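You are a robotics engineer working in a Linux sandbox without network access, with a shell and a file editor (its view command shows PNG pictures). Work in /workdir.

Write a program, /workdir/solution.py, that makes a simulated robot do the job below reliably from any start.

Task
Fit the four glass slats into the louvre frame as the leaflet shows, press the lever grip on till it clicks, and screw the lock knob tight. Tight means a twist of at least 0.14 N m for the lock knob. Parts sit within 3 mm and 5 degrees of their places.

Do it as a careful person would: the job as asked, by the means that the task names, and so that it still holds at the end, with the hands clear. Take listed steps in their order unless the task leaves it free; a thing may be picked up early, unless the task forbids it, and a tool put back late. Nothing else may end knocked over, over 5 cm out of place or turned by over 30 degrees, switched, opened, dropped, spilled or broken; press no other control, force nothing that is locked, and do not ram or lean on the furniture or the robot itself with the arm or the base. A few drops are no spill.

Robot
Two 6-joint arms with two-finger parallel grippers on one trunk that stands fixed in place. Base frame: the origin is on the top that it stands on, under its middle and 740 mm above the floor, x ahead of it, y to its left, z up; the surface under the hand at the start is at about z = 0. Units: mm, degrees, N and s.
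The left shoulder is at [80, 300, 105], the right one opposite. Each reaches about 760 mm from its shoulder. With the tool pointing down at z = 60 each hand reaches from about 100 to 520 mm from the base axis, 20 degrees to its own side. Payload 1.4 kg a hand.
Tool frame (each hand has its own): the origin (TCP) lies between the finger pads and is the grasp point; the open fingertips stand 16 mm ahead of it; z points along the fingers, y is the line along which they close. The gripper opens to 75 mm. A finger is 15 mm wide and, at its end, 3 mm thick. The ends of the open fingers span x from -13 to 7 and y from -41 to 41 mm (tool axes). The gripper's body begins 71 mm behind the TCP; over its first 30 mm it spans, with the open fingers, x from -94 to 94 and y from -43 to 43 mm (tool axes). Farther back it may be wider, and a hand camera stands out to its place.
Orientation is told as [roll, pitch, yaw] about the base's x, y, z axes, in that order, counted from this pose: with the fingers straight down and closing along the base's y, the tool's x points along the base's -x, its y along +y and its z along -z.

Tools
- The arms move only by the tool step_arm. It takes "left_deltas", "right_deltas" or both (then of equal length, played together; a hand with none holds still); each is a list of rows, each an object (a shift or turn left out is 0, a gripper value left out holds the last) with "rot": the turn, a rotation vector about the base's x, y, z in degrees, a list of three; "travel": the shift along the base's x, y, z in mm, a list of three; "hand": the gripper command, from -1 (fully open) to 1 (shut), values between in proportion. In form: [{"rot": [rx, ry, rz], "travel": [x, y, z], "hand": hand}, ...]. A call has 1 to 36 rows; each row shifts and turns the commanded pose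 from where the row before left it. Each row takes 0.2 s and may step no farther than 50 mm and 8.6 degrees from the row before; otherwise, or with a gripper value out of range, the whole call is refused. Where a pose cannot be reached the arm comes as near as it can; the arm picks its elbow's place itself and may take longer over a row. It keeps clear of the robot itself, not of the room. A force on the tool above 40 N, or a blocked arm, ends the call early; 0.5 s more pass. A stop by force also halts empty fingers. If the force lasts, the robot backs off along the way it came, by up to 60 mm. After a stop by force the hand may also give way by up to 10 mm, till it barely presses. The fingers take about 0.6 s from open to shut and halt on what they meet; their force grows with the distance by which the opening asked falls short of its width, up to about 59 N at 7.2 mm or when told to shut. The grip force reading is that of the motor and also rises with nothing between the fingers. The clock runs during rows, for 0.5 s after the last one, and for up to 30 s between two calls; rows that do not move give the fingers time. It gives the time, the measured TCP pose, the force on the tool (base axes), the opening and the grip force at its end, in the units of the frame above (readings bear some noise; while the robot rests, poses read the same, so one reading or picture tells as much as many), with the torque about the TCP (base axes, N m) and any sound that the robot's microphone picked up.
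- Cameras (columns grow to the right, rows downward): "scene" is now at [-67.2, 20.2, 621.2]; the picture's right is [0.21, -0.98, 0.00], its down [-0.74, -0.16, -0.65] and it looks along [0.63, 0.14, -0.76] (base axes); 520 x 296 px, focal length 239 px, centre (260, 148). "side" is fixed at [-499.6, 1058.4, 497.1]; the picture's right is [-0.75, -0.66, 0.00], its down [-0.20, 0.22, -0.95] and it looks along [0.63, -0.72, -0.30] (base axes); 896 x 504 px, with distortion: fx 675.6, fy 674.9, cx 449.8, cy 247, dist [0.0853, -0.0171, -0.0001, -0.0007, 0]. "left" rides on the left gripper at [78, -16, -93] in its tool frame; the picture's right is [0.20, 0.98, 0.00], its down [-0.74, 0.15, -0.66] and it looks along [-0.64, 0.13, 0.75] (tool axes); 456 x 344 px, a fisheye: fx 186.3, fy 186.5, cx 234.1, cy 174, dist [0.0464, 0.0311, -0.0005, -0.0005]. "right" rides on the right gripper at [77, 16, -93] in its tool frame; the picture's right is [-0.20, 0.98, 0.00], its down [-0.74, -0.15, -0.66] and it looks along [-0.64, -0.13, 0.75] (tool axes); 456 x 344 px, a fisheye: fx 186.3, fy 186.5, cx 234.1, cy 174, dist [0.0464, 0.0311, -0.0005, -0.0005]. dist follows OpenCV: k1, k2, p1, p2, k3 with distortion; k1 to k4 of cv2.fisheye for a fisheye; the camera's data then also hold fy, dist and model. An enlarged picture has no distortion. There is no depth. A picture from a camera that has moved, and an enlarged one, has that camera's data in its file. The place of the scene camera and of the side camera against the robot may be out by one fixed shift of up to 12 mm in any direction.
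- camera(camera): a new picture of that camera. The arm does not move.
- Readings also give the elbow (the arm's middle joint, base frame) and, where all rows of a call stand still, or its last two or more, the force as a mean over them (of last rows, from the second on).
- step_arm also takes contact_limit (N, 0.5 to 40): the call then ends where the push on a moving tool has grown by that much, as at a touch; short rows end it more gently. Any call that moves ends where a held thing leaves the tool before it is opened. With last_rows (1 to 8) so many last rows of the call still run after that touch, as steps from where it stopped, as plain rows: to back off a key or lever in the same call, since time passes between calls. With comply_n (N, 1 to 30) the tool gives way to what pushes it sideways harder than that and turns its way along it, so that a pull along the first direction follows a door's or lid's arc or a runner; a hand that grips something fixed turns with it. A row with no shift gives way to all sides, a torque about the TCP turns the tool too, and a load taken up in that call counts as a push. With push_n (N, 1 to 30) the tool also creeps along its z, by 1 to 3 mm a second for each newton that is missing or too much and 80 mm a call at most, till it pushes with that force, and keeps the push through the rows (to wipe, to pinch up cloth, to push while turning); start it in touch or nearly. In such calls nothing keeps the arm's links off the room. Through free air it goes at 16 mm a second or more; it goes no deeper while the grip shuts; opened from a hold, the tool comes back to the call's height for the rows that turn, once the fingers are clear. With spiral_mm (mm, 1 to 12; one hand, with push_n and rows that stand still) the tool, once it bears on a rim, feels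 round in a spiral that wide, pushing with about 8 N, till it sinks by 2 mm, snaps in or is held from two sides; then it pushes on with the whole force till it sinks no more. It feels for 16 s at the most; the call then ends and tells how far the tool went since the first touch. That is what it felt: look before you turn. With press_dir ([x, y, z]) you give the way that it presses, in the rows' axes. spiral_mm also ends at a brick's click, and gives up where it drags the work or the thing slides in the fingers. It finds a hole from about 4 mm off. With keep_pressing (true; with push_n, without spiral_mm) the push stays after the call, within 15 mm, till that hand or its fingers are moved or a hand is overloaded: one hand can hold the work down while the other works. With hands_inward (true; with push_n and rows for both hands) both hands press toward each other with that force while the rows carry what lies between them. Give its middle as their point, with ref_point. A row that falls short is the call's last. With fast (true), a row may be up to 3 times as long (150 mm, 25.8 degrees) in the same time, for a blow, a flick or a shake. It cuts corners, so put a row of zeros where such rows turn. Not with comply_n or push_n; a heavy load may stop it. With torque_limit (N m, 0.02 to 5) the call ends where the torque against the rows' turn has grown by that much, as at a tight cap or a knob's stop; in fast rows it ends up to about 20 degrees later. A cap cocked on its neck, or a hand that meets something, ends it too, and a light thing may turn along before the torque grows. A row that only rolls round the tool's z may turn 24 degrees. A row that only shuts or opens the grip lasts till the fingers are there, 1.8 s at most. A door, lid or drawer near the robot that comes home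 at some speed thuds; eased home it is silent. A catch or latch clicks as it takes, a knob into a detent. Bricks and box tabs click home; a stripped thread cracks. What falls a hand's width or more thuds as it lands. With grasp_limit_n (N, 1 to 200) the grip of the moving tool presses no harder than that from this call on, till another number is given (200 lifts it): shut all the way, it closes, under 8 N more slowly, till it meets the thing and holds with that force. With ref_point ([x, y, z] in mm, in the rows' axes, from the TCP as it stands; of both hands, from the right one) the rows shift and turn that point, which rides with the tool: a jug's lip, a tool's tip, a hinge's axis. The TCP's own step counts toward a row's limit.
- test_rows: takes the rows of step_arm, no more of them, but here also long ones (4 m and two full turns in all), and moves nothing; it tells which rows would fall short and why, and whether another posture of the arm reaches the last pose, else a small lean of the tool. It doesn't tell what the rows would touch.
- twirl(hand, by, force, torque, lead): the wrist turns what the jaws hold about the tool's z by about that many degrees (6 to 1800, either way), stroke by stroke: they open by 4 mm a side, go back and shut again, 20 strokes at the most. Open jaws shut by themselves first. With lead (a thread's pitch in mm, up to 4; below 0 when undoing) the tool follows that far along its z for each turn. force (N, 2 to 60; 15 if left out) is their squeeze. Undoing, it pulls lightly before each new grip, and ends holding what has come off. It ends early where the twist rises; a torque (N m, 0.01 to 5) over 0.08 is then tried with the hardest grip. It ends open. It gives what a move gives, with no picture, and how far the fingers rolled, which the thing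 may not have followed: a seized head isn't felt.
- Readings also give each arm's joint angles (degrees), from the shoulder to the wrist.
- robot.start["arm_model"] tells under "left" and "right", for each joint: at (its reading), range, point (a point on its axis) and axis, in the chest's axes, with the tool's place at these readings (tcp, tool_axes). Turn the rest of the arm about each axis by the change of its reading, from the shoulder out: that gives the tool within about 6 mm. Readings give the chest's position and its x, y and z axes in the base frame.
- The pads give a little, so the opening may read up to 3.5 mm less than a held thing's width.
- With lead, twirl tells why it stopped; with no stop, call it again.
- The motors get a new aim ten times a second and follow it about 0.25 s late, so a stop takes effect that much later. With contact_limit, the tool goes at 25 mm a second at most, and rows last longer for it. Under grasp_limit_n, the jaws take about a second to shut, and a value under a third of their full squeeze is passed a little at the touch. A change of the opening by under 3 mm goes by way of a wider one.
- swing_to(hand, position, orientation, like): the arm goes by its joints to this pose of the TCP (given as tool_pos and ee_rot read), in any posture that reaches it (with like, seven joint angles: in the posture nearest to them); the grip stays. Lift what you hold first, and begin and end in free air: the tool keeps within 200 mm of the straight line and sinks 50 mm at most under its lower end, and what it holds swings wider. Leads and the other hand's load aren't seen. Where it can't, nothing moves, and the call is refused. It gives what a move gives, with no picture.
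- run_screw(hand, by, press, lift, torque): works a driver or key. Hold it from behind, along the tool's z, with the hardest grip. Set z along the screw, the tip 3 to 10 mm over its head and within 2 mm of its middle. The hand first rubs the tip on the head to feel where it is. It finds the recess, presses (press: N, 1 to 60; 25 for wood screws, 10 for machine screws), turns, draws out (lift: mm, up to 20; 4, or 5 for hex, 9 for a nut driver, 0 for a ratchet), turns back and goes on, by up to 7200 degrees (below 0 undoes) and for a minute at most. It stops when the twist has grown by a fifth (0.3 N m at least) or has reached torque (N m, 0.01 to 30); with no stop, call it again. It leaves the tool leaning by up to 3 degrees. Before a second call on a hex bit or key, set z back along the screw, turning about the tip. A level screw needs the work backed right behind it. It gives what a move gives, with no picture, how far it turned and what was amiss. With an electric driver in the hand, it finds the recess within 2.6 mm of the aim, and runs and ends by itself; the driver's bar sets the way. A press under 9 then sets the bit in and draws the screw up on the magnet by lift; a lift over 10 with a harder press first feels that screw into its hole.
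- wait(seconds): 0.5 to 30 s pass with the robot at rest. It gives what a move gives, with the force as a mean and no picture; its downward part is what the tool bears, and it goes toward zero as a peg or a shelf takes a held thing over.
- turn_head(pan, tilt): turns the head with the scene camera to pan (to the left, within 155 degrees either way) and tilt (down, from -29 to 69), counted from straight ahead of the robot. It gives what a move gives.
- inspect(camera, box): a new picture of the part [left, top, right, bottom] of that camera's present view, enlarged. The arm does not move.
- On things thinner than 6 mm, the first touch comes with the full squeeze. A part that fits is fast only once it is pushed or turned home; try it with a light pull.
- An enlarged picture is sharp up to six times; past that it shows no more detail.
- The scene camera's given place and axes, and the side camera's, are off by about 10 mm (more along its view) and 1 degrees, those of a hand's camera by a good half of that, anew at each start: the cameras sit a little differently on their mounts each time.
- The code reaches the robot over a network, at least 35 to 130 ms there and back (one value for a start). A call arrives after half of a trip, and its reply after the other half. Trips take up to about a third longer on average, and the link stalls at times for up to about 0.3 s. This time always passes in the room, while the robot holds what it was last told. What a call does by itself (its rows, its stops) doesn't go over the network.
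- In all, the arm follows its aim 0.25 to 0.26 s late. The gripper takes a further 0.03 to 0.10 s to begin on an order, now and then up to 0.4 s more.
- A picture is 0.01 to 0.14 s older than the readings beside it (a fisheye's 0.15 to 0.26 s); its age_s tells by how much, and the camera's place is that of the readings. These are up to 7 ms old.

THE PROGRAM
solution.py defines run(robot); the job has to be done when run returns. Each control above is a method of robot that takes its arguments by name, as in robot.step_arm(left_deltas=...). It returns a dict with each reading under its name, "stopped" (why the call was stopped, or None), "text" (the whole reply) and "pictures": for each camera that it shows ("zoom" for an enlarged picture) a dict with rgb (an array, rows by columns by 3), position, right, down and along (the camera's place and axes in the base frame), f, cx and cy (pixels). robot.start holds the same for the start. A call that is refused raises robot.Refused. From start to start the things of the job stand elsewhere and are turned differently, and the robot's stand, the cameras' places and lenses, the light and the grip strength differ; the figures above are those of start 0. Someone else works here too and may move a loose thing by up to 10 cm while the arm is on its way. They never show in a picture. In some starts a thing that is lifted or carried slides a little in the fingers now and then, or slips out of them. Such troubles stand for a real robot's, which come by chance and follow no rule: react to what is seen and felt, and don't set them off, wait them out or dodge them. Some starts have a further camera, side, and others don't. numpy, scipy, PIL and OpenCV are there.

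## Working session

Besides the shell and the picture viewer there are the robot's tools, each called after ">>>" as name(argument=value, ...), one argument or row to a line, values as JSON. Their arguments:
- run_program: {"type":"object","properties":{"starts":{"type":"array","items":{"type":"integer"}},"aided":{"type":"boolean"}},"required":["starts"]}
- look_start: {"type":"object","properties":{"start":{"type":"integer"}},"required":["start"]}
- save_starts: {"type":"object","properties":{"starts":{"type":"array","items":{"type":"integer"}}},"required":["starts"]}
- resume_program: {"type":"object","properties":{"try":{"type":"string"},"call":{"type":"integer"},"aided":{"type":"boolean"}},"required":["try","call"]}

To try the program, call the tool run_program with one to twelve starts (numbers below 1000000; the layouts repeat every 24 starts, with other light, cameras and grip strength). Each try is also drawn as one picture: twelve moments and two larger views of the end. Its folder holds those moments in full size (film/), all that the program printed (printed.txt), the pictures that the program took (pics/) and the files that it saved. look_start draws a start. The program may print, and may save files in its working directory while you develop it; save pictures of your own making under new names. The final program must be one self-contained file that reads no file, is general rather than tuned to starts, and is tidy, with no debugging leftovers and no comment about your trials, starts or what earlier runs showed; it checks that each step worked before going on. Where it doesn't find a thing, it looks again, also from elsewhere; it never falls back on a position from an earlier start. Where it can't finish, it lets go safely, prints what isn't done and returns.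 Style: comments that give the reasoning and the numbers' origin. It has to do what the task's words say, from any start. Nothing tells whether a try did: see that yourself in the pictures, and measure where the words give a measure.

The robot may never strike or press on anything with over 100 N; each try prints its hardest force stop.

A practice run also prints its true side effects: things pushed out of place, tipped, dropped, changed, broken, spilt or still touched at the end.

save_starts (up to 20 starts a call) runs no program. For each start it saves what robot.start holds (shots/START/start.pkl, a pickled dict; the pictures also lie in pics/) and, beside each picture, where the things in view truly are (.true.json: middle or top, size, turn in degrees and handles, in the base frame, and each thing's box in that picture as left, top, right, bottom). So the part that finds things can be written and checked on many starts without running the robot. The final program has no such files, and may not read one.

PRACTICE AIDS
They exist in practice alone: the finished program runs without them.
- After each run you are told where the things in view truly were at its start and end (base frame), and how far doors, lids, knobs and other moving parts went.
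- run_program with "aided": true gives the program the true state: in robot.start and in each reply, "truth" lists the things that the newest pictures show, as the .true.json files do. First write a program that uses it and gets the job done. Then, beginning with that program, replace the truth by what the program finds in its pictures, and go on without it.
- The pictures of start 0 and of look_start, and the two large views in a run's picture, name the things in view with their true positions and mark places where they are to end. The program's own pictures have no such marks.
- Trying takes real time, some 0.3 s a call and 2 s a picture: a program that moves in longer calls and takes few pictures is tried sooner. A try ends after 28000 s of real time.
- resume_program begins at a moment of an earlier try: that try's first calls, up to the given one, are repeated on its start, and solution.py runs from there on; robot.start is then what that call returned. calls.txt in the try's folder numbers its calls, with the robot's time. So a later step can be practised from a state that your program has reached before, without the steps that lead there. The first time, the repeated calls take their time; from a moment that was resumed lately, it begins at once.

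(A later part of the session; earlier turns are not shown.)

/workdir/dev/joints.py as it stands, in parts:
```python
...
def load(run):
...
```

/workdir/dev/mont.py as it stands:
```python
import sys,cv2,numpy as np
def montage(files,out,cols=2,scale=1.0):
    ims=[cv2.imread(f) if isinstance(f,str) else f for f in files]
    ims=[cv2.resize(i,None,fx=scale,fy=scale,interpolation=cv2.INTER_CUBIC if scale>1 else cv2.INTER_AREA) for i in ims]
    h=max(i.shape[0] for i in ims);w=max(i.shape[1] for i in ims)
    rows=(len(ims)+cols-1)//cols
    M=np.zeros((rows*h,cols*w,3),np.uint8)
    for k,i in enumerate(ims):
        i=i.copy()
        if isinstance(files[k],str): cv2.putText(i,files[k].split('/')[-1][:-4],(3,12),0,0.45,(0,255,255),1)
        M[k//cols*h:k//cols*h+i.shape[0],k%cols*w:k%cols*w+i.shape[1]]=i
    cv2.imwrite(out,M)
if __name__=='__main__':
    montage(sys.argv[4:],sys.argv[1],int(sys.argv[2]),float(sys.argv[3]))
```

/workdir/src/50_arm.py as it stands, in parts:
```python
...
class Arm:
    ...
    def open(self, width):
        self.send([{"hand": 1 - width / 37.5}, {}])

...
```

```bash
cd /workdir && cat src/82_fetching.py src/84_fastening.py src/90_run.py dev/exp10.py dev/exp9.py dev/harness.py dev/build.py dev/lg dev/joints.py dev/replay.py dev/ed.py
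```

```text
# ---------------------------------------------------------------- fetching grip and knob

PINCH = shift(Z * 10)  # where a part's axis crosses the pads, in tool axes: 6 mm from their tips
HOVER = 45  # a hand this far over its grasp clears either part
# How the tool may lean against the part's axis at the post. The arm doesn't get high enough for the
# grip without some lean; the knob is turned about the tool's own axis.
WORKING_LEANS = {GRIP: (20, 30, 10), KNOB: (0,)}
GRASP_HEIGHT = 3  # the middle of the knob's lobes, and near the grip's centre of gravity


def opening_for(part):
    return 2 * part.radius + 16


def grasps_round(lean, height=GRASP_HEIGHT):
    """Tool poses in a part's axes, from all headings."""
    return np.array([tool_pose(Z * height, lean, yaw) @ inv(PINCH) for yaw in range(0, 360, 10)])


def easiest(arm, part, poses, rise, obstacles):
    """The index of the tool pose that leaves most room, there and that much higher; None if none does."""
    poses = np.array([poses, raised(np.array(poses), rise)])
    q = arm.joints_for(poses).reshape(2, -1, 6)
    spare = arm.chain.margin(q, REACH_MARGIN).min(0)
    usable = np.flatnonzero((spare > 0) & (abs(poses[0, :, 2, 1]) < 0.2))  # the fingers close about level
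    if not len(usable):
        return None
    hull = arm.hull(opening_for(part))
    upright = [solid for solid in obstacles if solid.material not in ("board", "table")]
    room = np.minimum(clearance(hull, poses[:, usable], upright) - 5,  # only the fingers may come near the wood
                      clearance(hull[hull[:, 2] < -20], poses[:, usable], obstacles) - 8).reshape(2, -1).min(0)
    strain = abs(q[0, usable, 4] - 90) / 10 + abs(q[0, usable, 5]) / 20
    ease_ = np.where(room > 0, np.minimum(room, 12) + np.minimum(spare[usable], 8) - strain, -np.inf)
    return usable[ease_.argmax()] if room.max() > 0 else None


def plan_grasp(bench, arm, part, T, lean, height=GRASP_HEIGHT, rise=HOVER):
    grasps = grasps_round(lean, height)
    posts = FRAME[-4:]  # a part's own post is inside it
    index = easiest(arm, part, T @ grasps, rise, [s for s in bench.obstacles(part) if s not in posts])
    return None if index is None else grasps[index]


def plan_post(bench, arm, part, lean):
    """The grasp from the best heading at the post."""
    return plan_grasp(bench, arm, part, part.seat, lean, rise=part.post_length + 12)


def plan_rest(bench, arm, part, grasp, tilt):
    """A free place on the table to set the part down at that tilt, for a better grasp; or None."""
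    shoulder = apply(arm.base, arm.chain.points[0])[:2]
    # Beside the board, the frame stays in the camera's view. The arm is at its best 280 mm out.
    spots = [np.array([x, BOARD_Y[1] + gap]) for x in range(-130, 111, 30) for gap in (50, 90)]
    spots = [s for s in spots if all(norm(s - T[:2, 3]) > 80 for p, T in bench.loose.items() if p is not part)]
    spots.sort(key=lambda s: abs(norm(s - shoulder) - 280) + s[1])
    for spot in spots[:5]:
        R = rot(Y * tilt)
        rests = np.array([pose(rot(Z * yaw) @ R, [*spot, part.height(R)]) for yaw in range(0, 360, 10)])
        if tilt > 20:  # it has to be turned further, so the next grasp should gain 30 degrees
            rests = rests[arm.spare(raised(rests @ grasps_round(tilt - 30)[0], HOVER)) > 0]
        index = easiest(arm, part, rests @ grasp, HOVER, bench.obstacles(part)) if len(rests) else None
        if index is not None:
            return rests[index]


def plan_part(bench, part):
    """The arm, the grasp, and the pose to set the part down in; that is None if it can go to its post."""
    T = bench.loose[part]
    for arm, lean in itertools.product(bench.arms, WORKING_LEANS[part]):
        grasp = plan_grasp(bench, arm, part, T, lean)
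        if grasp is not None and plan_post(bench, arm, part, lean) is not None:
            return arm, grasp, None
    # It lies, or stands in a tight place. Held near its top, it can be set down with more lean.
    height = max(part.half - 9, GRASP_HEIGHT)
    for arm, lean in itertools.product(bench.arms, sorted(range(-40, 181, 5), key=abs)):
        grasp = plan_grasp(bench, arm, part, T, lean, height)
        if grasp is None:
            continue
        # Let go at up to 12 degrees, a part rights itself: the grip topples only at 25, the knob at 35.
        for tilt in sorted(part.tilts + (6, 12)):
            rest = plan_rest(bench, arm, part, grasp, tilt)
            if rest is not None:
                return arm, grasp, rest
    raise Trouble(f"no hand gets at the {part.name}")


def see_near(bench, arm, part, guess, covers):
    """The pose of a part that is about at the guess, or None. covers: ever wider priors, in tool axes."""
    view, scenery = arm.close_up(guess[:3, 3], 34), bench.scenery(arm, part)
    for cover in covers:
        fit = Fit([view], part.looks, guess, in_own_axes(inv(arm.tool) @ guess, cover), scenery, 3)
        log("near", part.name, fit.T[:3, 3], step_between(guess, fit.T), fit.support, fit.count, np.sqrt(np.diag(fit.doubt)), true_of(part.name))  # DBG
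        if fit.support > 0.65 and fit.count > 20:
            return fit.T


def see_held_part(bench, arm, part, held):
    """Look at the frame and at the part in the fingers; gives the part's pose in tool axes."""
    if abs(arm.width - 2 * part.radius) > 4:
        raise Trouble(f"the {part.name} is not in the fingers")
    bench.look(arm, moved(part.body, held))
    T = see_near(bench, arm, part, arm.tool @ held,
                 [spread((slide, 0.4, slide), (1, swing, 1)) for slide, swing in ((1, 2), (5, 10))])
    if T is None:
        raise Trouble(f"the {part.name} is not seen in the fingers")
    return inv(arm.tool) @ T


def reach_for(bench, part):
    """Bring the open fingers round the part, following it if it has moved. Gives the plan."""
    for _ in range(6):
        if part not in bench.loose:
            survey(bench, part)
        planned, (arm, grasp, rest) = bench.loose[part], plan_part(bench, part)
        log("plan", part.name, arm.side, angle(-grasp[:3, 2], Z), arm.joints_for(planned @ grasp)[0], None if rest is None else (rest[:3, 3], angle(rest[:3, 2], Z)))  # DBG
        bench.ready(arm)
        arm.open(opening_for(part))
        arm.travel(raised(planned @ grasp, HOVER), bench.obstacles())
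        arm.settle(raised(planned @ grasp, HOVER), within=2)
        for height in (HOVER, 0, 0, 0):
            if not look_for(bench, arm, part, bench.look(arm)):
                break
            T = bench.loose[part]
            if norm(T[:3, 3] - planned[:3, 3]) > 9 or angle(T[:3, 2], planned[:3, 2]) > 12:
                break
            if height == 0 and norm((T @ grasp)[:3, 3] - arm.tool[:3, 3]) < 1.5:
                return arm, grasp, rest
            if height:
                arm.creep(raised(T @ grasp, HOVER - 10), pace=4, dwell=2)
            arm.settle(T @ grasp, within=1)
        arm.creep(raised(arm.goal, HOVER - height), pace=5, dwell=0)
    raise Trouble(f"the fingers don't get round the {part.name}")


def let_go(arm, part):
    """Take the strain out of the arm, open and rise."""
    arm.bear()
    arm.open(opening_for(part))
    arm.creep(raised(arm.goal, 30), pace=5, dwell=0)


def fetch(bench, part):
    """Get the part into a grasp in which it can go on its post; gives the arm and its pose in tool axes."""
    for _ in range(5):
        arm, grasp, rest = reach_for(bench, part)
        arm.shut()
        log("width", arm.width, arm.reply[arm.side + "_grip_force"])  # DBG
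        held = inv(arm.tool) @ bench.loose.pop(part)
        held = pose(inv(grasp)[:3, :3], held[:3, 3] * [1, 0, 1])  # the pads square it and centre it
        arm.creep(raised(arm.goal, HOVER), pace=5, dwell=0)
        held = see_held_part(bench, arm, part, held)
        if rest is None:
            return arm, held
        arm.travel(raised(rest, HOVER) @ inv(held), bench.obstacles(), moved(part.body, held))
        arm.settle(raised(rest, 12) @ inv(held), within=1.5)
        held = see_held_part(bench, arm, part, held)
        arm.creep(raised(rest, -1) @ inv(held))
        let_go(arm, part)
        bench.loose[part] = rest
        look_for(bench, arm, part, bench.look(arm))
    raise Trouble(f"the {part.name} can't be stood upright")


def line_up(bench, arm, part, held):
    """Hold the part 4 mm over its post. Gives its seat as turned to suit the arm, and its pose in tool axes."""
    grasp = plan_post(bench, arm, part, min(WORKING_LEANS[part], key=lambda lean: abs(lean - angle(held[:3, 2], -Z))))
    spin = rotvec((grasp @ held)[:3, :3])
    seat = part.seat @ turn(Z * np.copysign(norm(spin), spin[2]))
    arm.travel(raised(seat, part.post_length + 14) @ inv(held), bench.obstacles(), moved(part.body, held))
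    for height in (10, 4, 4, 4, 4):
        above = raised(seat, part.post_length + height)
        arm.settle(above @ inv(held), within=0.6 if height == 4 else 3)
        held = see_held_part(bench, arm, part, held)
        off = apply(inv(above) @ arm.tool @ held, -Z * part.half)
        log("off", off[:2], step_between(above, arm.tool @ held))  # DBG
        if height == 4 and norm(off[:2]) < 0.8:
            break
    return seat, held


# ---------------------------------------------------------------- fastening grip and knob

THREAD, PITCH = 6.0, 0.9  # the knob slides down to 6 mm over its seat, and sinks 0.9 mm a turn from there
TWIST = 0.3  # N m to tighten with: twice what is asked, as the reading is good only to 0.1
LIGHT_GRIP = 12  # N; the pads then slip before the thread comes to harm


def lower_onto(arm, part, seat, held, depth):
    """Slide the part down its post till it is that far over its seat."""
    for height in np.linspace(part.post_length - 4, depth - 1, int(part.post_length / 6)):
        if arm.creep(raised(seat, height) @ inv(held), dwell=3)[2] > 4.5:
            arm.creep(raised(seat, part.post_length + 8) @ inv(held), pace=4, dwell=0)
            return False
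    return True


def put_on(bench, part, depth):
    arm, held = fetch(bench, part)
    for _ in range(4):
        seat, held = line_up(bench, arm, part, held)
        if lower_onto(arm, part, seat, held, depth):
            bench.fitted[part] = moved(part.body, seat)
            return arm
    raise Trouble(f"the {part.name} does not slide onto its post")


def see_on_post(bench, arm, part, height):
    """The part's offset from its seat; it is expected about that far over it."""
    bench.look(arm)
    T = see_near(bench, arm, part, raised(part.seat, height), [spread((0.7, 0.7, 2), 0.7), spread((2, 2, 6), 3)])
    if T is None:
        raise Trouble(f"the {part.name} is not seen on its post")
    return T[:3, 3] - part.seat[:3, 3]


def fit_grip(bench):
    arm = put_on(bench, GRIP, 5)
    arm.heard = ""
    for force in (4, 8, 12, 18, 25):
        arm.bear(force=-Z * force)
        if force > 4 and ("snap" in arm.heard or "click" in arm.heard):
            break
    let_go(arm, GRIP)
    if norm(see_on_post(bench, arm, GRIP, 0)) > 2:
        raise Trouble("the lever grip is not down on its pin")


def stroke_range(bench, arm):
    """The headings between which the hand can go round the knob: half a turn if there is room."""
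    middle = arm.facing(STUD_FOOT) * arm.chain.axes[0, 2]
    yaws = middle + np.arange(-90, 91, 5)
    poses = np.array([KNOB.seat @ tool_pose(Z * GRASP_HEIGHT, 0, yaw) @ inv(PINCH) for yaw in yaws])
    free = (arm.spare(poses) > 0) & (clearance(arm.hull(opening_for(KNOB)), poses, bench.obstacles(KNOB)) > 2)
    runs = [run[free[run]] for run in np.split(np.arange(len(yaws)), np.flatnonzero(~free))]
    longest = max(runs, key=len)
    if len(longest) < 7:
        raise Trouble("the hand has no room to turn the lock knob")
    return yaws[longest[-1]], yaws[longest[0]]


def fit_knob(bench):
    arm = put_on(bench, KNOB, THREAD)
    arm.bear(force=-Z * 2)
    first, last = stroke_range(bench, arm)
    log("strokes", first, last)  # DBG
    place = Z * THREAD

    def hand_at(yaw):
        return shift(place) @ KNOB.seat @ tool_pose(Z * GRASP_HEIGHT, 0, yaw) @ inv(PINCH)

    def swing(start, end, dwell):
        yaws = np.r_[np.linspace(start, end, int(abs(end - start) / 5.7) + 2)[1:], [end] * dwell]
        arm.play(arm.joints_for([hand_at(yaw) for yaw in yaws]), tremble=True)

    arm.creep(hand_at(last), pace=22, dwell=0)
    for stroke in range(int(12 * 360 / (first - last))):
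        arm.open(opening_for(KNOB))
        if stroke % 4 == 0:
            place = see_on_post(bench, arm, KNOB, place[2])
        swing(last, first, 2)
        arm.shut(LIGHT_GRIP)
        place = place - Z * PITCH * (first - last) / 360
        try:
            swing(first, last, 0)
        except Trouble:
            log("stroke stopped", stroke, place, arm.force, arm.moment, arm.width)  # DBG
            break
        log("stroke", stroke, place, arm.force, arm.moment, arm.width, arm.q[5] - arm.wanted[5])  # DBG
        if arm.moment[2] > 0.16 and place[2] < 1.5 or place[2] < -1:
            break
    arm.open(opening_for(KNOB))
    place = see_on_post(bench, arm, KNOB, place[2])
    arm.creep(hand_at((first + last) / 2), pace=22)
    arm.shut()


def run(robot):
    bench = Bench(robot)
    bench.begin()
    for slot in SLOTS:
        fit_slat(bench, slot)
    bench.park()
def run(robot):
    b=Bench(robot);b.begin()
    for slot in SLOTS:
        fit_slat(b,slot)
    fit_grip(b);fit_knob(b);a=b.busy
    a.picture();log('M0',true_of(KNOB.name))
    for M in (.15,.3,.3,.45,.6,.8,1,1.3,1.6,2):
        a.bear(torque=-Z*M);a.picture();log('M',M,true_of(KNOB.name))
    let_go(a,KNOB);b.park()
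def run(robot):
    b=Bench(robot);b.begin()
    def st(tag):
        r=a.reply;T=a.tool@held
        W=np.r_[r['left_ft_force'],r['left_moment']]
        log(tag,'part',T[:3,3]-seat[:3,3],rotvec(T[:3,:3]@seat[:3,:3].T),'W',W,'dq',a.wanted+a.lead-a.q,a.width,r['left_grip_force'],r['stopped'])
    a,held=fetch(b,KNOB);seat,held=line_up(b,a,KNOB,held)
    for h in (8,5,3,1):
        a.creep(raised(seat,h)@inv(held),dwell=3);st('h%d'%h)
    a.play([a.q]*2,tremble=True);held=see_held_part(b,a,KNOB,held)
    z=(a.tool@held)[2,3]-seat[2,3];held=inv(grasps_round(0)[0]);seat=pose((a.tool@held)[:3,:3],seat[:3,3]);seat=pose(rot(Z*rotvec(seat[:3,:3])[2]),seat[:3,3])
    at=lambda yaw:raised(seat,z)@turn(Z*yaw)@inv(held)
    yaw=0;done=0
    for k in range(20):
        while yaw>-80:
            yaw-=80;z-=.8*80/360
            a.creep(at(yaw),pace=20,dwell=0);st('turn %d'%yaw)
            done+=a.reply['left_moment'][2]>.12
        a.open(40)
        if k%3==0 or done:
            b.look(a);T=see_near(b,a,KNOB,raised(seat,z),[spread((.5,.5,2),.5)]);z=T[2,3]-seat[2,3]
        if done>=3 : break
        a.creep(at(0),pace=20,dwell=0);a.creep(at(80),pace=20,dwell=3);yaw=80;st('back')
        a.send([{'hand':1},{}],grasp_limit_n=12);st('shut')
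    a.creep(at(0),pace=20,dwell=6);a.send([{'hand':1},{}],grasp_limit_n=200);st('hard')
    K=np.array([80,80,80,10,10,10.]);l0=a.lead;q=a.q
    for M in (.1,.2,.3,.4,.5,.6,.8,1,1.2,1.5,1.8,2.2):
        J=a.chain.forward(a.q)[1]
        a.lead=l0+np.degrees(J[5]*-M/K)
        a.play([q]*3);st('M%.1f'%M);a.picture();log(true_of(KNOB.name))
    a.open(40);a.lead=l0


# ======== development harness
import pickle, os, traceback, time as _time
np.set_printoptions(precision=2, suppress=True, linewidth=250)
_S = {'n': 0, 't': 0, 'fit': 0, 'lines': [], 'rec': [], 'truth': {}, 'dir': '.', 'echo': False}
def log(*a):
    s = '%d %.0fs f%d ' % (_S['n'], _S['t'], _S['fit']) + ' '.join('%.2f' % x if isinstance(x, (float, np.floating)) else str(np.array(x)) if isinstance(x, list) else str(x) for x in a)
    _S['lines'].append(s)
    if _S['echo']: print(s)
def true_of(name):
    t = _S['truth']
    if name not in t or 'louvre frame' not in t: return ''
    return 'TRUE %s tilt %s yaw %s' % (np.array(t[name]['centre']) - np.array(t['louvre frame']['centre']) * [1, 1, 0], t[name].get('tilt'), t[name].get('yaw'))
_fit = Fit.__init__
def _overlay(self, *a, **k):
    _fit(self, *a, **k); _S['fit'] += 1
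    if not _S.get('draw'): return
    lo, hi = _S['draw']
    if not lo <= _S['fit'] <= hi: return
    for n, view in enumerate(self.views):
        sc = 1.5
        im = cv2.resize(np.ascontiguousarray(view.rgb[..., ::-1]).astype(np.uint8), None, fx=sc, fy=sc, interpolation=cv2.INTER_CUBIC)
        o = Outline(view, self.body, self.T, self.others, 5)
        if len(o.points):
            off, lk = o.nearest_edges(2)
            for p, ok in zip(o.pixels, (abs(off) < 1.2) & (lk > .15)):
                cv2.circle(im, tuple(np.round(((p + .5) * sc - .5) * 16).astype(int)), 14, (255, 255, 0) if ok else (255, 0, 255), -1, cv2.LINE_AA, 4)
        cv2.putText(im, 'call %d sup %.2f' % (_S['n'], self.support), (120, 14), 0, .5, (0, 255, 255), 1)
        cv2.imwrite('%s/f%03d%s.png' % (_S['dir'], _S['fit'], 'bcd'[n - 1] if n else ''), im)
Fit.__init__ = _overlay
class _Rec:
    def __init__(s, r):
        s._r = r; s.start = r.start; s.Refused = r.Refused; s._keep('start', {}, r.start)
    def _keep(s, name, k, r):
        d = dict(r)
        d['pictures'] = {c: {**p, 'rgb': cv2.imencode('.png', np.asarray(p['rgb'], np.uint8))[1]} for c, p in (r.get('pictures') or {}).items()}
        _S['rec'].append((name, k, d))
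    def __getattr__(s, name):
        def call(**k):
            r = getattr(s._r, name)(**k); _S['n'] += 1; _S['t'] = r.get('time', _S['t'])
            if not _S['echo']: s._keep(name, k, r)
            for t in r.get('truth') or []: _S['truth'][t['name']] = t
            odd = [l for l in r['text'].split('\n') if not l.startswith(('time', 'left_', 'right_', 'chest', 'head pan', 'left joints', 'right joints'))]
            if odd and name not in ('camera', 'inspect'): log('TEXT', name, ' | '.join(odd))
            return r
        return call
_run = run
def run(robot):
    try:
        _run(_Rec(robot))
    except Exception:
        log(traceback.format_exc()); print('EXC at call', _S['n'], traceback.format_exc()[-250:])
    finally:
        if not _S['echo']:
            open('log.txt', 'w').write('\n'.join(_S['lines']) + '\n'); pickle.dump(_S['rec'], open('rec.pkl', 'wb'))
import glob,sys,re,time,shutil
s=''.join(open(f).read() for f in sorted(glob.glob('/workdir/src/*.py')))
if 'final' in sys.argv: s=''.join(l for l in s.splitlines(True) if '# DBG' not in l)
else:
    for f in sys.argv[1:]: s+='\n'+open(f).read()
    s+=open('/workdir/dev/harness.py').read()
compile(s,'s','exec');open('/workdir/solution.py','w').write(s)
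n=max(int(d.split('/')[-1][:3]) for d in glob.glob('/workdir/runs/[0-9]*'))+1
open('/workdir/dev/versions/%03d.py'%n,'w').write(s);print('built for run',n,len(s.splitlines()),'lines')
#!/bin/bash
# lg run_start pattern tail
grep -e "${2:-.}" /workdir/runs/$1/log.txt | grep -v '^ \|^Trace' | sed 's/np.float64//g; s/\[ */[/g; s/ *\]/]/g' | tr -s ' ' | cut -c1-${4:-200} | tail -${3:-1000}
exec(open('/workdir/dev/lib.py').read())
def load(run):
    rec=pickle.load(open(f'/workdir/runs/{run}/rec.pkl','rb'))
    class R: start={**rec[0][2],'pictures':{c:{**p,'rgb':cv2.imdecode(p['rgb'],1)} for c,p in rec[0][2]['pictures'].items()}}
    arms={s:Arm(R,s) for s in('left','right')};out=[]
    for i,(name,k,r) in enumerate(rec[1:],1):
        if 'left_ee_rot' not in r: continue
        for s,a in arms.items():
            rows=k.get(s+'_deltas',[])
            for row in rows: a.aim=pose(rot(row.get('rot',[0,0,0]))@a.aim[:3,:3],a.aim[:3,3]+row.get('travel',[0,0,0]))
            q0=a.q;a.read(r)
            if rows and r['stopped']: a.aim=a.told
            if rows or k.get('camera')==s:
                qc=a.chain.inverse(a.aim)[0];J=a.chain.forward(a.q)[1];tau=np.r_[np.degrees(J[:3])/1000,J[3:]].T@np.r_[a.force,a.moment]
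                out.append(dict(i=i,name=name,s=s,n=len(rows),dt=r['time']-rec[i-1][2].get('time',np.nan),q=a.q,qc=qc,tau=tau,dq=a.q-q0,F=a.force,w=a.width))
    return out
if __name__=='__main__':
  for o in load(sys.argv[1]):
    if int(sys.argv[2])<=o['i']<=int(sys.argv[3]): print(o['i'],o['name'][:4],o['n'],'%.1f'%(o['dt']-.2*o['n']),'q',o['q'],'q-qc',o['q']-o['qc'],'tau/K',o['tau']/STIFFNESS)
"""replay.py RUNDIR lo hi [cur]: replays the recorded replies; draws fits lo..hi into /tmp/ov"""
import sys,os,pickle,cv2,glob,shutil
os.environ['OPENBLAS_NUM_THREADS']='1'
d=glob.glob('/workdir/runs/'+sys.argv[1])[0];lo,hi=map(int,sys.argv[2:4])
src='/workdir/solution.py' if 'cur' in sys.argv else '/workdir/dev/versions/%s.py'%max(v[:3] for v in os.listdir('/workdir/dev/versions') if v[:3]<=os.path.basename(d)[:3])
G={};exec(compile(open(src).read(),src,'exec'),G)
rec=pickle.load(open(d+'/rec.pkl','rb'))
def dec(r): return {**r,'pictures':{c:{**p,'rgb':cv2.imdecode(p['rgb'],1)} for c,p in r['pictures'].items()}}
shutil.rmtree('/tmp/ov',ignore_errors=True);os.makedirs('/tmp/ov')
S=G['_S'];S.update(echo=True,draw=(lo,hi),dir='/tmp/ov')
fits={};f0=G['Fit'].__init__
def keep(self,*a,**k):
    f0(self,*a,**k)
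    if lo<=S['fit']<=hi:
        sol=lambda L:[s.__dict__ for s in L]
        fits[S['fit']]={**self.__dict__,'views':[dict(v.__dict__) for v in self.views],'body':sol(self.body),'others':sol(self.others),'truth':dict(S['truth'])}
G['Fit'].__init__=keep
G['print']=lambda *a:S['fit']>=lo and 'q' not in sys.argv and print(*a)
class R:
    class Refused(Exception): pass
    start=dec(rec[0][2]);i=0
    def __getattr__(s,name):
        def call(**k):
            s.i+=1
            if s.i>=len(rec) or rec[s.i][0]!=name or S['fit']>=hi:
                if S['fit']<hi: print('replay ends/diverges at',s.i,name)
                raise SystemExit
            return dec(rec[s.i][2])
        return call
try: G['run'](R())
except SystemExit: pass
pickle.dump(fits,open('/tmp/fits.pkl','wb'))
from mont import montage
F=sorted(glob.glob('/tmp/ov/*.png'))
if F: montage(F[:12],'/tmp/a.png',min(len(F),2 if len(F)<5 else 3),1 if len(F)<5 else .75)
def sub(f,*pairs):
    f='/workdir/src/'+f if not f.startswith('/') else f
    import glob
    f=glob.glob(f+'*')[0]
    s=open(f).read()
    for a,b in pairs:
        assert s.count(a)==1,(f,a,s.count(a))
        s=s.replace(a,b)
    open(f,'w').write(s)
```

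```bash
cd /workdir && ls runs | tail -15; for s in 52 59; do echo == $s; dev/lg 019_start$s . 32 190; done
```

```text
016_start7
016_start8
017_start2
018_start2
019_start48
019_start49
019_start52
019_start53
019_start54
019_start55
019_start58
019_start59
019_start61
019_start62
019_start67
== 52
43 108s f22 look left [-0.02 -0.4 -0.37 0. 0.02 -0.04] 0.92 328 [0.39 0.42 0.36 0.1 0.09 0.05]
43 108s f23 slat [-0.39 0.14 -0.57 0.08 -0.06 -0.01] 1.00 105 0.99 [1.09 0.3 1.7 0.21 0.84 0.2]
43 108s f23 plan left (0, 20, 18, 0) 5.09
47 123s f23 creep [0. -293. 140.] [-1.51 1.39 -2.36] [0.09 0.09 0.36 0.23 0.16 0.3] [-0.2 0.3 -0.4]
48 123s f24 look left [-0.95 -0.71 0.21 -0.2 -0.16 0.22] 0.82 188 [0.51 0.6 0.59 0.11 0.12 0.1]
48 123s f25 slat [0.64 -0.47 0.14 0.22 -0.04 -0.2] 1.00 83 1.00 [0.44 0.29 0.46 0.36 0.19 0.1]
49 126s f25 creep [0.64 -293. 140.] [-0.94 0.67 -1.43] [0.1 -0.03 0.34 -0.02 0.15 0.05] [-0.4 -0.8 1.1]
50 131s f25 creep [0.64 -293. 94.] [-1.71 1.53 -2.69] [0.09 -0.05 0.64 -0.1 0.12 0.14] [0.1 -0.1 -0.9]
51 134s f25 creep [0.64 -293. 94.] [-0.49 0.08 -0.62] [0.05 -0.02 0.17 -0.08 0.01 0.05] [0.2 -0.5 -0.1]
52 135s f25 width 4.80 50.60
53 138s f25 creep [0.64 -293. 134.] [-1.63 0.57 -6.2] [0.06 0.38 0.79 -0.29 -0.15 0.06] [-0.5 0.5 -2.2]
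55 140s f26 look left [-0.01 -0.01 -0.37 -0.05 -0.04 0.02] 0.86 199 [0.51 0.62 0.51 0.1 0.11 0.1]
55 140s f27 slat [0.5 -0.55 -0.82 -0.72 0. -0.37] 0.99 124 1.00 [0.37 0.29 0.96 0.23 0.32 0.15]
57 151s f27 creep [-0.43 43.72 199.65] [-1.36 1.03 -2.08] [-0.12 0.53 -0.11 0.58 0.16 -0.19] [-0.7 0.2 -1.4]
58 151s f28 look left [-0.08 -0.34 -0.02 0.05 0.1 -0.13] 0.92 304 [0.52 0.41 0.29 0.1 0.09 0.05]
58 151s f29 slat [-0.02 -0.09 -0.09 -0.08 0. -0.05] 1.00 92 1.00 [0.37 0.3 1. 0.23 0.47 0.16]
58 151s f29 off [-3.16 0.8 -0.79] [-3.19 1.13 -4.3]
59 154s f29 creep [-0.41 43.76 193.74] [-1.87 0.58 -1.77] [-0.04 0.27 0.06 0.48 0.2 -0.05] [-0.1 0.5 -2.4]
60 157s f29 creep [-0.41 43.76 193.74] [-0.69 0.02 -1.2] [0.08 0.08 0.17 0.07 0.13 -0.13] [-0.6 0.3 -3.1]
61 160s f29 creep [-0.41 43.76 193.74] [-0.94 0.07 -1.43] [-0.09 0.18 0.11 0.21 -0.09 -0.02] [0.7 -0.5 -2.]
62 163s f29 creep [-0.41 43.76 193.74] [0.13 0.39 -0.18] [-0.14 -0.03 0.08 -0.11 -0.11 -0.04] [-0.7 -0.4 -2.6]
63 163s f30 look left [-0.06 -0.03 -0.13 -0.04 -0.07 0.02] 0.92 296 [0.52 0.38 0.28 0.09 0.09 0.05]
63 163s f31 slat [0. -0.03 0.13 0.03 -0.03 -0.01] 0.99 94 1.00 [0.37 0.3 1. 0.23 0.45 0.16]
63 163s f31 off [0.27 0.06 -0.17] [0.27 0.04 0.31]
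64 166s f31 creep [-0.4 43.81 177.61] [0.14 -0.3 1.91] [-0.02 0.11 -0.54 0.43 -0.18 -0.14] [0.6 0.9 -1.5]
65 170s f31 creep [-0.4 43.81 159.61] [0.05 -0.06 0.75] [0.05 0.07 -0.24 0.21 0.05 -0.05] [0.2 0.6 -1.7]
66 173s f31 creep [-0.4 43.81 139.61] [-0.11 0.27 0.83] [-0.09 0.06 -0.25 0.26 -0.07 -0.05] [-0.1 0.2 -3.]
67 176s f31 creep [-0.4 43.81 119.61] [0.26 0.41 2.34] [-0.04 -0.05 -0.48 0.41 0.06 -0.04] [1. -0.3 -2.2]
68 179s f31 creep [-0.4 43.81 102.11] [1.77 -0.14 9.25] [0.04 -0.8 -1.27 0.95 -0.07 -0.02] [2. 0.5 3.6]
69 184s f31 creep [-0.4 43.81 199.61] [1.26 -0.31 -0.23] [0.08 -0.08 0.18 -0.45 0.02 0.15] [0.2 0. -2.9]
69 184s f31 Traceback (most recent call last):
<run_path>.Trouble: the slat does not go down its channels
== 59
115 306s f53 bear (0, 0, 0) (0, 0, 0) [-1.54 -44.49 102.97] 59.30 [-1.6 -1.9 -0.2] [0. -0.05 -0.03]
117 311s f53 creep [-0.89 -44.15 155.93] [1.15 3.07 -0.01] [0.12 -0.47 0.89 -1.58 0.13 0.05] [0.4 0.1 0.2]
118 311s f54 look right [0.27 0.89 1.03 -0.19 -0.02 0.1] 0.87 234 [0.53 0.46 0.28 0.1 0.12 0.07]
118 311s f55 slat [-0.09 0.17 -1.71 0.08 -0.53 0.01] 0.96 90 1.00 [1.95 0.35 1.54 0.24 0.92 0.27]
118 311s f55 plan right (0, 20, 18, 0) 2.91
121 322s f55 creep [0. -379. 140.] [1.23 -0.4 -1.84] [0.14 0.14 0.33 -0.57 0.37 0.08] [0.3 -0.7 0.6]
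122 322s f57 look right [-2.8 2.59 -2.55 -0.31 0. 0.01] 0.81 130 [0.54 0.68 0.77 0.15 0.12 0.1]
122 322s f58 slat [-1.77 -2.33 -0.01 2. 0.03 0.11] 0.88 72 0.94 [2.98 0.33 0.49 0.39 0.2 0.12]
123 326s f58 creep [-1.77 -379. 140.] [1.56 -0.83 -1.56] [0.07 0.13 0.29 -0.61 0.39 -0.06] [0.1 0.8 -0.1]
124 331s f58 creep [-1.77 -379. 94.] [0.54 -0.23 -1.42] [0.17 0.01 0.34 -0.5 0.35 0.08] [0.3 -1. 0.5]
125 332s f58 width 4.60 49.50
126 336s f58 creep [-1.77 -379. 134.] [-0.36 -1.29 -5.55] [0.09 0.66 0.68 -0.48 0.57 0.03] [0.7 0.6 -2.]
128 338s f59 look right [0.52 -0.14 -0.49 -0.02 0.24 0.03] 0.72 89 [0.67 0.73 1.02 0.14 0.14 0.12]
128 338s f60 slat [-0.1 -1.63 5.99 -1.73 0.15 0.13] 0.97 135 1.00 [0.35 0.3 0.94 0.26 0.33 0.16]
130 347s f60 creep [0.76 -134.75 192.] [-1.47 -0.67 -6.57] [0.09 0.03 1.43 -0.67 -0.05 -0.04] [0.4 0.6 -2.3]
131 350s f60 creep [0.76 -134.75 192.] [-1.12 -0.39 -1.58] [0.17 0.06 0.26 0.1 0.16 0.07] [0.9 -0.3 -2.5]
132 350s f61 look right [0.19 -1.25 0.64 0.2 -0.13 -0.23] 0.80 116 [0.72 0.57 0.88 0.11 0.14 0.1]
132 350s f62 slat [-0.03 0.06 0.14 0.18 -0.13 -0.] 0.96 133 1.00 [0.34 0.3 0.93 0.26 0.33 0.16]
132 350s f62 off [-1.81 -0.99 -2.74] [-1.82 -0.76 -3.68]
133 353s f62 creep [0.85 -134.73 185.86] [-0.61 -0.65 -1.99] [0. 0.37 -0.07 0.39 0.01 0.08] [0.8 0.4 -1.4]
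134 356s f62 creep [0.85 -134.73 185.86] [0.33 0.42 -1.53] [0.05 0.27 -0. -0.04 0.08 -0.01] [1.5 2. -2.]
135 359s f62 creep [0.85 -134.73 185.86] [-0.31 -0.55 -0.21] [0.02 -0.07 0.12 0.03 0.08 -0.02] [0. 0.4 -3.5]
136 359s f63 look right [0.42 -0.59 0.35 0.06 -0.07 -0.07] 0.83 120 [0.66 0.57 0.89 0.12 0.14 0.1]
136 359s f64 slat [-0.02 -0.01 -0. 0.02 0.03 0.] 0.95 132 1.00 [0.34 0.3 0.93 0.26 0.33 0.17]
136 359s f64 off [-0.42 -0.46 -0.82] [-0.42 -0.46 -1.15]
137 363s f64 creep [0.86 -134.71 169.86] [-0.07 -0.05 -1.44] [-0.01 0.15 0.12 -0.04 -0.03 0.01] [0.3 0.4 -2.]
138 366s f64 creep [0.86 -134.71 151.86] [-0.4 0.34 -0.5] [0.1 0.08 0. 0.03 0.04 0.09] [0.4 0.9 -1.3]
139 369s f64 creep [0.86 -134.71 131.86] [-0.21 0.46 0.43] [0.05 0.03 -0.14 0.1 -0.05 0.05] [0.7 1. -1.]
140 372s f64 creep [0.86 -134.71 111.86] [-0.46 0.45 10.75] [0.07 -1.09 -1.03 0.99 -0.06 -0.07] [0.6 0.8 2.1]
141 377s f64 creep [0.86 -134.71 191.86] [1.01 0.83 2.75] [0.01 -0.65 0.29 -0.75 0.08 -0.08] [0.1 -0.9 -3.5]
141 377s f64 Traceback (most recent call last):
<run_path>.Trouble: the slat does not go down its channels
```

```bash
cd /workdir && for s in 55 53 58; do echo == $s; dev/lg 019_start$s . 22 190; done
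```

```text
== 55
75 200s f32 creep [1.9 43.56 155.88] [2.58 0.08 1.33] [-0.07 -0.21 0.12 -0.76 0.21 0.12] [0.6 0.4 -0.1]
76 200s f33 look left [0.13 0.22 0.18 -0.1 -0.06 -0.01] 0.94 276 [0.6 0.43 0.24 0.1 0.11 0.05]
76 200s f34 slat [-0.08 -0.15 -1.58 -0. -0.47 0.08] 0.99 89 1.00 [1.93 0.35 1.45 0.25 0.92 0.28]
76 200s f34 plan left (-15, 40, 18, 0) 1.10
80 214s f34 creep [-15. -336. 140.] [1.94 0.78 -2.95] [-0.2 -0.76 2.18 -1.47 0.12 -0.08] [0.9 -3. 1.3]
81 214s f36 look left [-2.06 1.45 -0.37 -0.3 -0.18 -0.52] 0.77 115 [0.65 0.71 1.48 0.13 0.18 0.13]
81 214s f37 slat [0.88 -0.62 -0.04 0.66 0.05 -0.28] 1.00 79 1.00 [0.56 0.3 0.47 0.37 0.19 0.12]
82 218s f37 creep [-14.12 -336. 140.] [1.42 1.96 -5.14] [-0.19 -0.9 2.88 -1.6 0.13 -0.06] [0.9 -3.1 1.2]
83 220s f37 creep [-14.12 -336. 140.] [0.02 -3.82 8.4] [0.16 1.31 -4.28 1.75 0.02 0.03] [1.3 -1.9 0.6]
84 224s f37 creep [-14.12 -336. 140.] [-0.75 3.31 -5.48] [-0.07 -1.31 3.61 -1.55 -0.06 -0.08] [1.2 -3.4 1.4]
85 226s f37 creep [-14.12 -336. 140.] [-1.74 0.06 5.23] [0.15 -0.08 -1.11 0.9 -0.08 0.35] [-0.4 -0.7 -0.1]
86 232s f37 creep [-14.12 -336. 94.] [-2.34 -0.06 -3.68] [0.24 0.43 -0.05 0.36 0.02 0.41] [-2.1 2.4 -1.8]
87 235s f37 creep [-14.12 -336. 94.] [1.84 -1.42 2.3] [-0.15 0.59 -1.53 0.71 -0.07 -0.2] [0.8 -3.7 0.9]
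88 238s f37 creep [-14.12 -336. 94.] [1.11 1.92 1.79] [-0.21 -0.55 0.56 -0.23 -0.07 -0.29] [0.3 -0.8 0.9]
89 241s f37 creep [-14.12 -336. 94.] [0.38 -0.69 4.32] [-0.03 -0.2 -0.55 0.28 -0.05 0.] [0.2 -0.9 0.7]
90 242s f37 width 4.80 59.50
91 245s f37 creep [-14.12 -336. 134.] [-0.6 3.09 -4.61] [-0.25 -1.09 2.84 -1.19 -0.57 0.15] [-1.4 1.8 -2.8]
93 246s f39 look left [1.44 -2.56 0.61 0.25 0.15 0.53] 0.71 91 [0.7 0.81 1.63 0.13 0.21 0.17]
93 246s f40 slat [5.2 -0.28 4.82 -0.87 -0.71 0.44] 0.52 67 1.00 [1.02 0.38 0.55 0.26 0.36 0.35]
93 246s f41 slat [7.59 -0.06 -15.34 0.11 -2.53 0.05] 0.41 31 1.00 [1.19 0.4 2.14 0.49 0.89 0.38]
93 246s f41 Traceback (most recent call last):
<run_path>.Trouble: the slat is not seen in the fingers
== 53
44 115s f20 bear (0, 0, 0) (0, 0, 0) [-16.49 132.25 103.47] 15.40 [0.5 -1.5 -1.4] [-0.01 0.08 0.01]
46 120s f20 creep [-15.82 132.55 157.07] [2.77 -0.41 3.62] [0.01 -0.33 0.11 -1.06 0.29 0.04] [-0.1 -0.1 -0.2]
47 120s f21 look left [0.52 0.05 0.64 -0.13 -0.02 -0.01] 0.87 281 [0.25 0.31 0.4 0.08 0.08 0.05]
47 120s f22 slat [0.61 -0. -0.59 0.2 0.02 0.08] 1.00 71 1.00 [1.48 0.34 0.83 0.29 0.39 0.22]
47 120s f22 plan right (-30, 60, 12, 0) 1.50
53 133s f25 mount right [-2. 6.94 3.21 -0.59 -0. -0.15] [0.96 0.85]
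56 144s f27 look right [10.79 -2.17 -1.65 0.58 1.59 -1.03] 0.92 319 [0.85 1.12 0.55 0.17 0.13 0.1]
58 148s f28 look right [-0.63 0.05 -0.95 0.34 0.1 -0.45] 0.82 197 [0.77 1.09 0.84 0.18 0.14 0.12]
60 152s f29 look right [0.14 0.46 1.17 -0.32 -0.33 0.01] 0.89 267 [0.63 0.87 0.73 0.13 0.12 0.11]
60 152s f29 plan right (-15, 60, 6, 0) 7.03
63 162s f29 creep [-15. -293. 140.] [-0.84 0.82 -1.45] [0.19 0.27 -0.16 0.44 -0.04 0.01] [0.8 0.2 0.1]
64 162s f31 look right [-3.58 0.61 -1.62 -0.12 0. -0.38] 0.71 95 [0.79 0.77 1.13 0.19 0.16 0.14]
64 162s f32 slat [-3.44 0.7 -0.51 -0.65 -0.04 -0.63] 1.00 58 1.00 [1.57 0.27 0.42 0.35 0.18 0.14]
65 165s f32 creep [-18.44 -293. 140.] [-1.01 0.23 -2.34] [0.07 0.09 0.21 0.09 -0.15 -0.08] [-0.4 0.2 -0.6]
66 170s f32 creep [-18.44 -293. 106.] [-0.26 -0.27 -0.62] [0.03 0.21 -0.21 0.39 0.07 -0.1] [1.2 0.6 0.5]
67 171s f32 width 4.40 60.00
68 174s f32 creep [-18.44 -293. 146.] [-3.59 -0.82 -13.47] [0.03 0.83 1.28 0.02 -0.31 0.22] [0.6 0.1 -4.6]
70 176s f33 look right [-0.39 0.18 -0.29 -0.06 0.26 -0.11] 0.90 115 [0.72 0.8 1.14 0.17 0.16 0.12]
70 176s f34 slat [4.03 0.94 -1.15 1.04 -0.18 -0.36] 0.38 45 0.90 [1.35 0.26 1.31 0.34 0.99 0.16]
70 176s f35 slat [11.88 0.45 -16.68 1.21 -4.68 -0.] 0.89 74 1.00 [1.99 0.32 0.46 0.3 0.3 0.19]
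70 176s f35 Traceback (most recent call last):
<run_path>.Trouble: the right arm has no clear way
== 58
174 431s f80 rest lock knob [0.71 344.32 9.] [0. 0. -1.] -> [0.07 344.92 9.05] [0. -0. -1.] 0.38 40
174 431s f81 rest lock knob [-0.32 348.14 13.77] [-0.89 -0.16 0.42] -> [-0.34 348.14 13.84] [-0.8 -0.11 0.59] 0.46 64
174 431s f82 rest lock knob [-2.84 345.88 12.01] [0.46 0.55 0.69] -> [-2.67 345.31 12.21] [0.33 0.69 0.65] 0.47 64
174 431s f83 rest lock knob [-4. 348.56 13.8] [0.77 -0.64 0.] -> [-3.36 348.5 13.85] [0.7 -0.67 -0.25] 0.60 65
174 431s f84 rest lock knob [-3.43 346.62 13.77] [0.69 0.58 0.42] -> [-3.36 346.02 13.91] [0.38 0.68 0.63] 0.49 68
174 431s f85 rest lock knob [-1.62 344.51 13.8] [0. 1. 0.] -> [-2.07 343.73 13.99] [-0.03 1. 0.01] 0.33 40
174 431s f85 seen lock knob [-1.5 346.68 9.46] 0.00 TRUE [-2. 345. 9.] tilt 0 yaw 121.0
175 434s f85 creep [-1.5 346.68 57.46] [0.09 -0.29 -1.29] [-0.01 -0.02 0.3 -0.3 -0.13 0.04] [-1.2 -0.6 -1.]
176 439s f85 creep [-1.5 346.68 22.46] [0.34 -0.34 0.18] [0.01 -0.3 0.45 -0.42 -0.14 -0.06] [0.1 -0.8 0.2]
177 439s f86 look left [0.34 0.22 -0.72 -0.08 0.05 0.12] 0.85 101 [0.71 0.89 0.82 0.17 0.22 0.19]
178 439s f87 rest lock knob [2.9 342.77 9.] [0. 0. -1.] -> [1.03 342.98 8.97] [0. 0. -1.] 0.50 53
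178 439s f88 rest lock knob [0.05 346.14 9.] [0. 0. 1.] -> [-0.57 346.76 9.85] [-0. 0. 1.] 0.95 129
178 439s f89 rest lock knob [0.36 348.53 13.77] [-0.89 -0.16 0.42] -> [0.27 348.55 13.73] [-0.82 -0.07 0.57] 0.61 85
178 439s f90 rest lock knob [-3.52 349.29 13.8] [0.77 -0.64 0.] -> [-3.28 349.88 14.13] [0.69 -0.72 -0.04] 0.59 66
178 439s f91 rest lock knob [-0.08 347.71 12.01] [-0.68 -0.25 0.69] -> [0.93 347.68 12.24] [-0.78 -0.07 0.62] 0.57 81
178 439s f92 rest lock knob [0.41 347.19 13.8] [-1. 0. 0.] -> [0.46 347.68 13.75] [-0.93 0.06 0.36] 0.49 69
178 439s f93 rest lock knob [-2.8 347.14 13.77] [0.69 0.58 0.42] -> [-4.06 346.73 13.92] [0.75 0.59 0.3] 0.44 56
178 439s f93 seen lock knob [-0.57 346.76 9.85] 0.00 TRUE [-2. 345. 9.] tilt 0 yaw 121.0
179 442s f93 width 25.60 57.50
180 445s f93 creep [-1.28 347.12 68.25] [2.76 2.47 -2.93] [-0.08 0.66 -0.47 -0.51 -0.22 -0.15] [3. 1.8 0.5]
180 445s f93 Traceback (most recent call last):
<run_path>.Trouble: the lock knob is not in the fingers
```

```bash
cd /workdir && ls runs/019_start59 runs/019_start59/film; python3 dev/replay.py 019_start59 57 64 q; python3 - <<'E'
import pickle
for s in (52,59,55,53,58):
    rec=pickle.load(open(f'/workdir/runs/019_start{s}/rec.pkl','rb'))
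    print(s,len(rec))
    for i,(n,k,r) in list(enumerate(rec))[-22:]:
        t=[(x['name'],x['centre'],x.get('tilt')) for x in r.get('truth') or [] if ('slat' in x['name'] and x['centre'][2]>75) or (s==58 and 'knob' in x['name'])]
        print('  ',i,n,t,r.get('left_width'),r.get('right_width'),r.get('stopped'),r.get('heard'))
E
```

```text
runs/019_start59:
calls.txt
film
film.png
log.txt
pics
printed.txt
rec.pkl
solution.py

runs/019_start59/film:
00_0s.png
01_19s.png
02_52s.png
03_72s.png
04_94s.png
05_113s.png
06_151s.png
07_183s.png
08_219s.png
09_260s.png
10_331s.png
11_377s.png
52 70
   48 camera [] None None None None
   49 step_arm [] 27.7 75.0 None None
   50 step_arm [] 27.7 75.0 None None
   51 step_arm [] 27.7 75.0 None None
   52 step_arm [] 4.8 75.0 None None
   53 step_arm [('glass slat', [313.0, -1.0, 96.0], 1)] 4.8 75.0 None None
   54 step_arm [('glass slat', [312.0, 0.0, 141.0], 1)] 4.8 75.0 None None
   55 camera [('glass slat', [312.0, 1.0, 141.0], 1)] None None None None
   56 step_arm [('glass slat', [313.0, 335.0, 179.0], 2)] 4.8 75.0 None None
   57 step_arm [('glass slat', [312.0, 335.0, 167.0], 1)] 4.8 75.0 None None
   58 camera [('glass slat', [312.0, 335.0, 167.0], 1)] None None None None
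   59 step_arm [('glass slat', [312.0, 335.0, 162.0], 1)] 4.8 75.0 None None
   60 step_arm [('glass slat', [313.0, 334.0, 162.0], 0)] 4.8 75.0 None None
   61 step_arm [('glass slat', [313.0, 334.0, 162.0], 0)] 4.8 75.0 None None
   62 step_arm [('glass slat', [314.0, 335.0, 164.0], 0)] 4.8 75.0 None None
   63 camera [('glass slat', [314.0, 335.0, 164.0], 0)] None None None None
   64 step_arm [('glass slat', [314.0, 335.0, 149.0], 0)] 4.8 75.0 None None
   65 step_arm [('glass slat', [314.0, 335.0, 126.0], 1)] 4.8 75.0 None None
   66 step_arm [('glass slat', [314.0, 335.0, 106.0], 1)] 4.8 75.0 None None
   67 step_arm [('glass slat', [314.0, 334.0, 87.0], 1)] 4.8 75.0 None None
   68 step_arm [] 4.8 75.0 None None
   69 step_arm [('glass slat', [315.0, 335.0, 161.0], 0)] 4.8 75.0 None None
59 142
   120 step_arm [] 27.8 27.8 None None
   121 step_arm [] 27.8 27.8 None None
   122 camera [] None None None None
   123 step_arm [] 27.8 27.8 None None
   124 step_arm [] 27.8 27.8 None None
   125 step_arm [] 27.8 4.6 None None
   126 step_arm [('glass slat', [313.0, -287.0, 97.0], 1)] 27.8 4.6 None None
   127 step_arm [('glass slat', [309.0, -287.0, 177.0], 1)] 27.8 4.6 None None
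   128 camera [('glass slat', [309.0, -287.0, 177.0], 1)] None None None None
   129 step_arm [('glass slat', [312.0, -49.0, 169.0], 1)] 27.8 4.6 None None
   130 step_arm [('glass slat', [313.0, -45.0, 155.0], 1)] 27.8 4.6 None None
   131 step_arm [('glass slat', [314.0, -45.0, 160.0], 1)] 27.8 4.6 None None
   132 camera [('glass slat', [314.0, -45.0, 160.0], 1)] None None None None
   133 step_arm [('glass slat', [315.0, -45.0, 155.0], 1)] 27.8 4.6 None None
   134 step_arm [('glass slat', [316.0, -44.0, 156.0], 1)] 27.8 4.6 None None
   135 step_arm [('glass slat', [315.0, -45.0, 157.0], 1)] 27.8 4.6 None None
   136 camera [('glass slat', [315.0, -45.0, 157.0], 1)] None None None None
   137 step_arm [('glass slat', [315.0, -44.0, 140.0], 1)] 27.8 4.6 None None
   138 step_arm [('glass slat', [316.0, -44.0, 123.0], 1)] 27.8 4.6 None None
   139 step_arm [('glass slat', [316.0, -44.0, 104.0], 1)] 27.8 4.6 None None
   140 step_arm [('glass slat', [316.0, -44.0, 95.0], 1)] 27.8 4.6 None None
   141 step_arm [('glass slat', [317.0, -44.0, 167.0], 2)] 27.8 4.6 None None
55 94
   72 step_arm [] 4.8 74.9 None None
   73 step_arm [] 4.8 74.9 None None
   74 step_arm [] 27.6 74.9 None None
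   75 step_arm [] 27.6 74.9 None None
   76 camera [] None None None None
   77 step_arm [] 27.6 74.9 None None
   78 step_arm [] 27.6 74.9 None None
   79 step_arm [] 27.6 74.9 None None
   80 step_arm [] 27.6 74.9 None None
   81 camera [] None None None None
   82 step_arm [] 27.6 74.9 None None
   83 step_arm [] 27.6 74.9 None None
   84 step_arm [] 27.6 74.9 None None
   85 step_arm [] 27.6 74.9 None None
   86 step_arm [] 27.6 74.9 None None
   87 step_arm [] 27.6 74.9 None None
   88 step_arm [] 27.6 74.9 None None
   89 step_arm [] 27.6 74.9 None None
   90 step_arm [] 4.8 74.9 None None
   91 step_arm [('glass slat', [312.0, -139.0, 93.0], 1)] 4.8 74.9 None None
   92 step_arm [('glass slat', [312.0, -139.0, 93.0], 1)] 4.8 74.9 None None
   93 camera [('glass slat', [312.0, -139.0, 93.0], 1)] None None None None
53 71
   49 step_arm [] 27.6 75.2 None None
   50 step_arm [] 27.6 75.2 None None
   51 inspect [] None None None None
   52 step_arm [] 27.6 8.0 None None
   53 inspect [] None None None None
   54 step_arm [] 27.6 8.0 None None
   55 step_arm [] 27.6 8.0 None None
   56 camera [] None None None None
   57 step_arm [] 27.6 8.0 None None
   58 camera [] None None None None
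   59 step_arm [] 27.6 8.0 None None
   60 camera [] None None None None
   61 step_arm [] 27.6 28.0 None None
   62 step_arm [] 27.6 28.0 None None
   63 step_arm [] 27.6 28.0 None None
   64 camera [] None None None None
   65 step_arm [] 27.6 28.0 None None
   66 step_arm [] 27.6 28.0 None None
   67 step_arm [] 27.6 4.4 None None
   68 step_arm [] 27.6 4.0 None None
   69 step_arm [('glass slat', [358.0, -206.0, 147.0], 2)] 27.6 4.0 None None
   70 camera [('glass slat', [358.0, -206.0, 147.0], 2)] None None None None
58 181
   159 step_arm [('lock knob', [363.0, 635.0, 9.0], 0)] 18.9 74.9 None None
   160 step_arm [('lock knob', [363.0, 635.0, 9.0], 0)] 18.9 74.9 None None
   161 step_arm [('lock knob', [363.0, 635.0, 9.0], 0)] 18.9 74.9 None None
   162 step_arm [('lock knob', [363.0, 635.0, 9.0], 0)] 18.9 74.9 None None
   163 step_arm [('lock knob', [363.0, 635.0, 9.0], 0)] 18.9 74.9 None None
   164 step_arm [('lock knob', [363.0, 635.0, 9.0], 0)] 18.9 74.9 None snap
   165 step_arm [('lock knob', [363.0, 635.0, 9.0], 0)] 18.9 74.9 None None
   166 step_arm [('lock knob', [363.0, 635.0, 9.0], 0)] 35.8 74.9 None None
   167 step_arm [('lock knob', [363.0, 635.0, 9.0], 0)] 35.8 74.9 None None
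   168 camera [('lock knob', [363.0, 635.0, 9.0], 0)] None None None None
   169 inspect [('lock knob', [363.0, 635.0, 9.0], 0)] None None None None
   170 step_arm [('lock knob', [363.0, 635.0, 9.0], 0)] 43.8 74.9 None None
   171 step_arm [('lock knob', [363.0, 635.0, 9.0], 0)] 43.8 74.9 None None
   172 step_arm [('lock knob', [363.0, 635.0, 9.0], 0)] 43.8 74.9 None None
   173 camera [('lock knob', [363.0, 635.0, 9.0], 0)] None None None None
   174 inspect [('lock knob', [363.0, 635.0, 9.0], 0)] None None None None
   175 step_arm [('lock knob', [363.0, 635.0, 9.0], 0)] 43.8 74.9 None None
   176 step_arm [('lock knob', [363.0, 635.0, 9.0], 0)] 43.8 74.9 None None
   177 camera [('lock knob', [363.0, 635.0, 9.0], 0)] None None None None
   178 inspect [('lock knob', [363.0, 635.0, 9.0], 0)] None None None None
   179 step_arm [('lock knob', [363.0, 635.0, 9.0], 0)] 25.6 74.9 None None
   180 step_arm [('lock knob', [371.0, 640.0, 14.0], 86)] 0.0 74.9 None None
```

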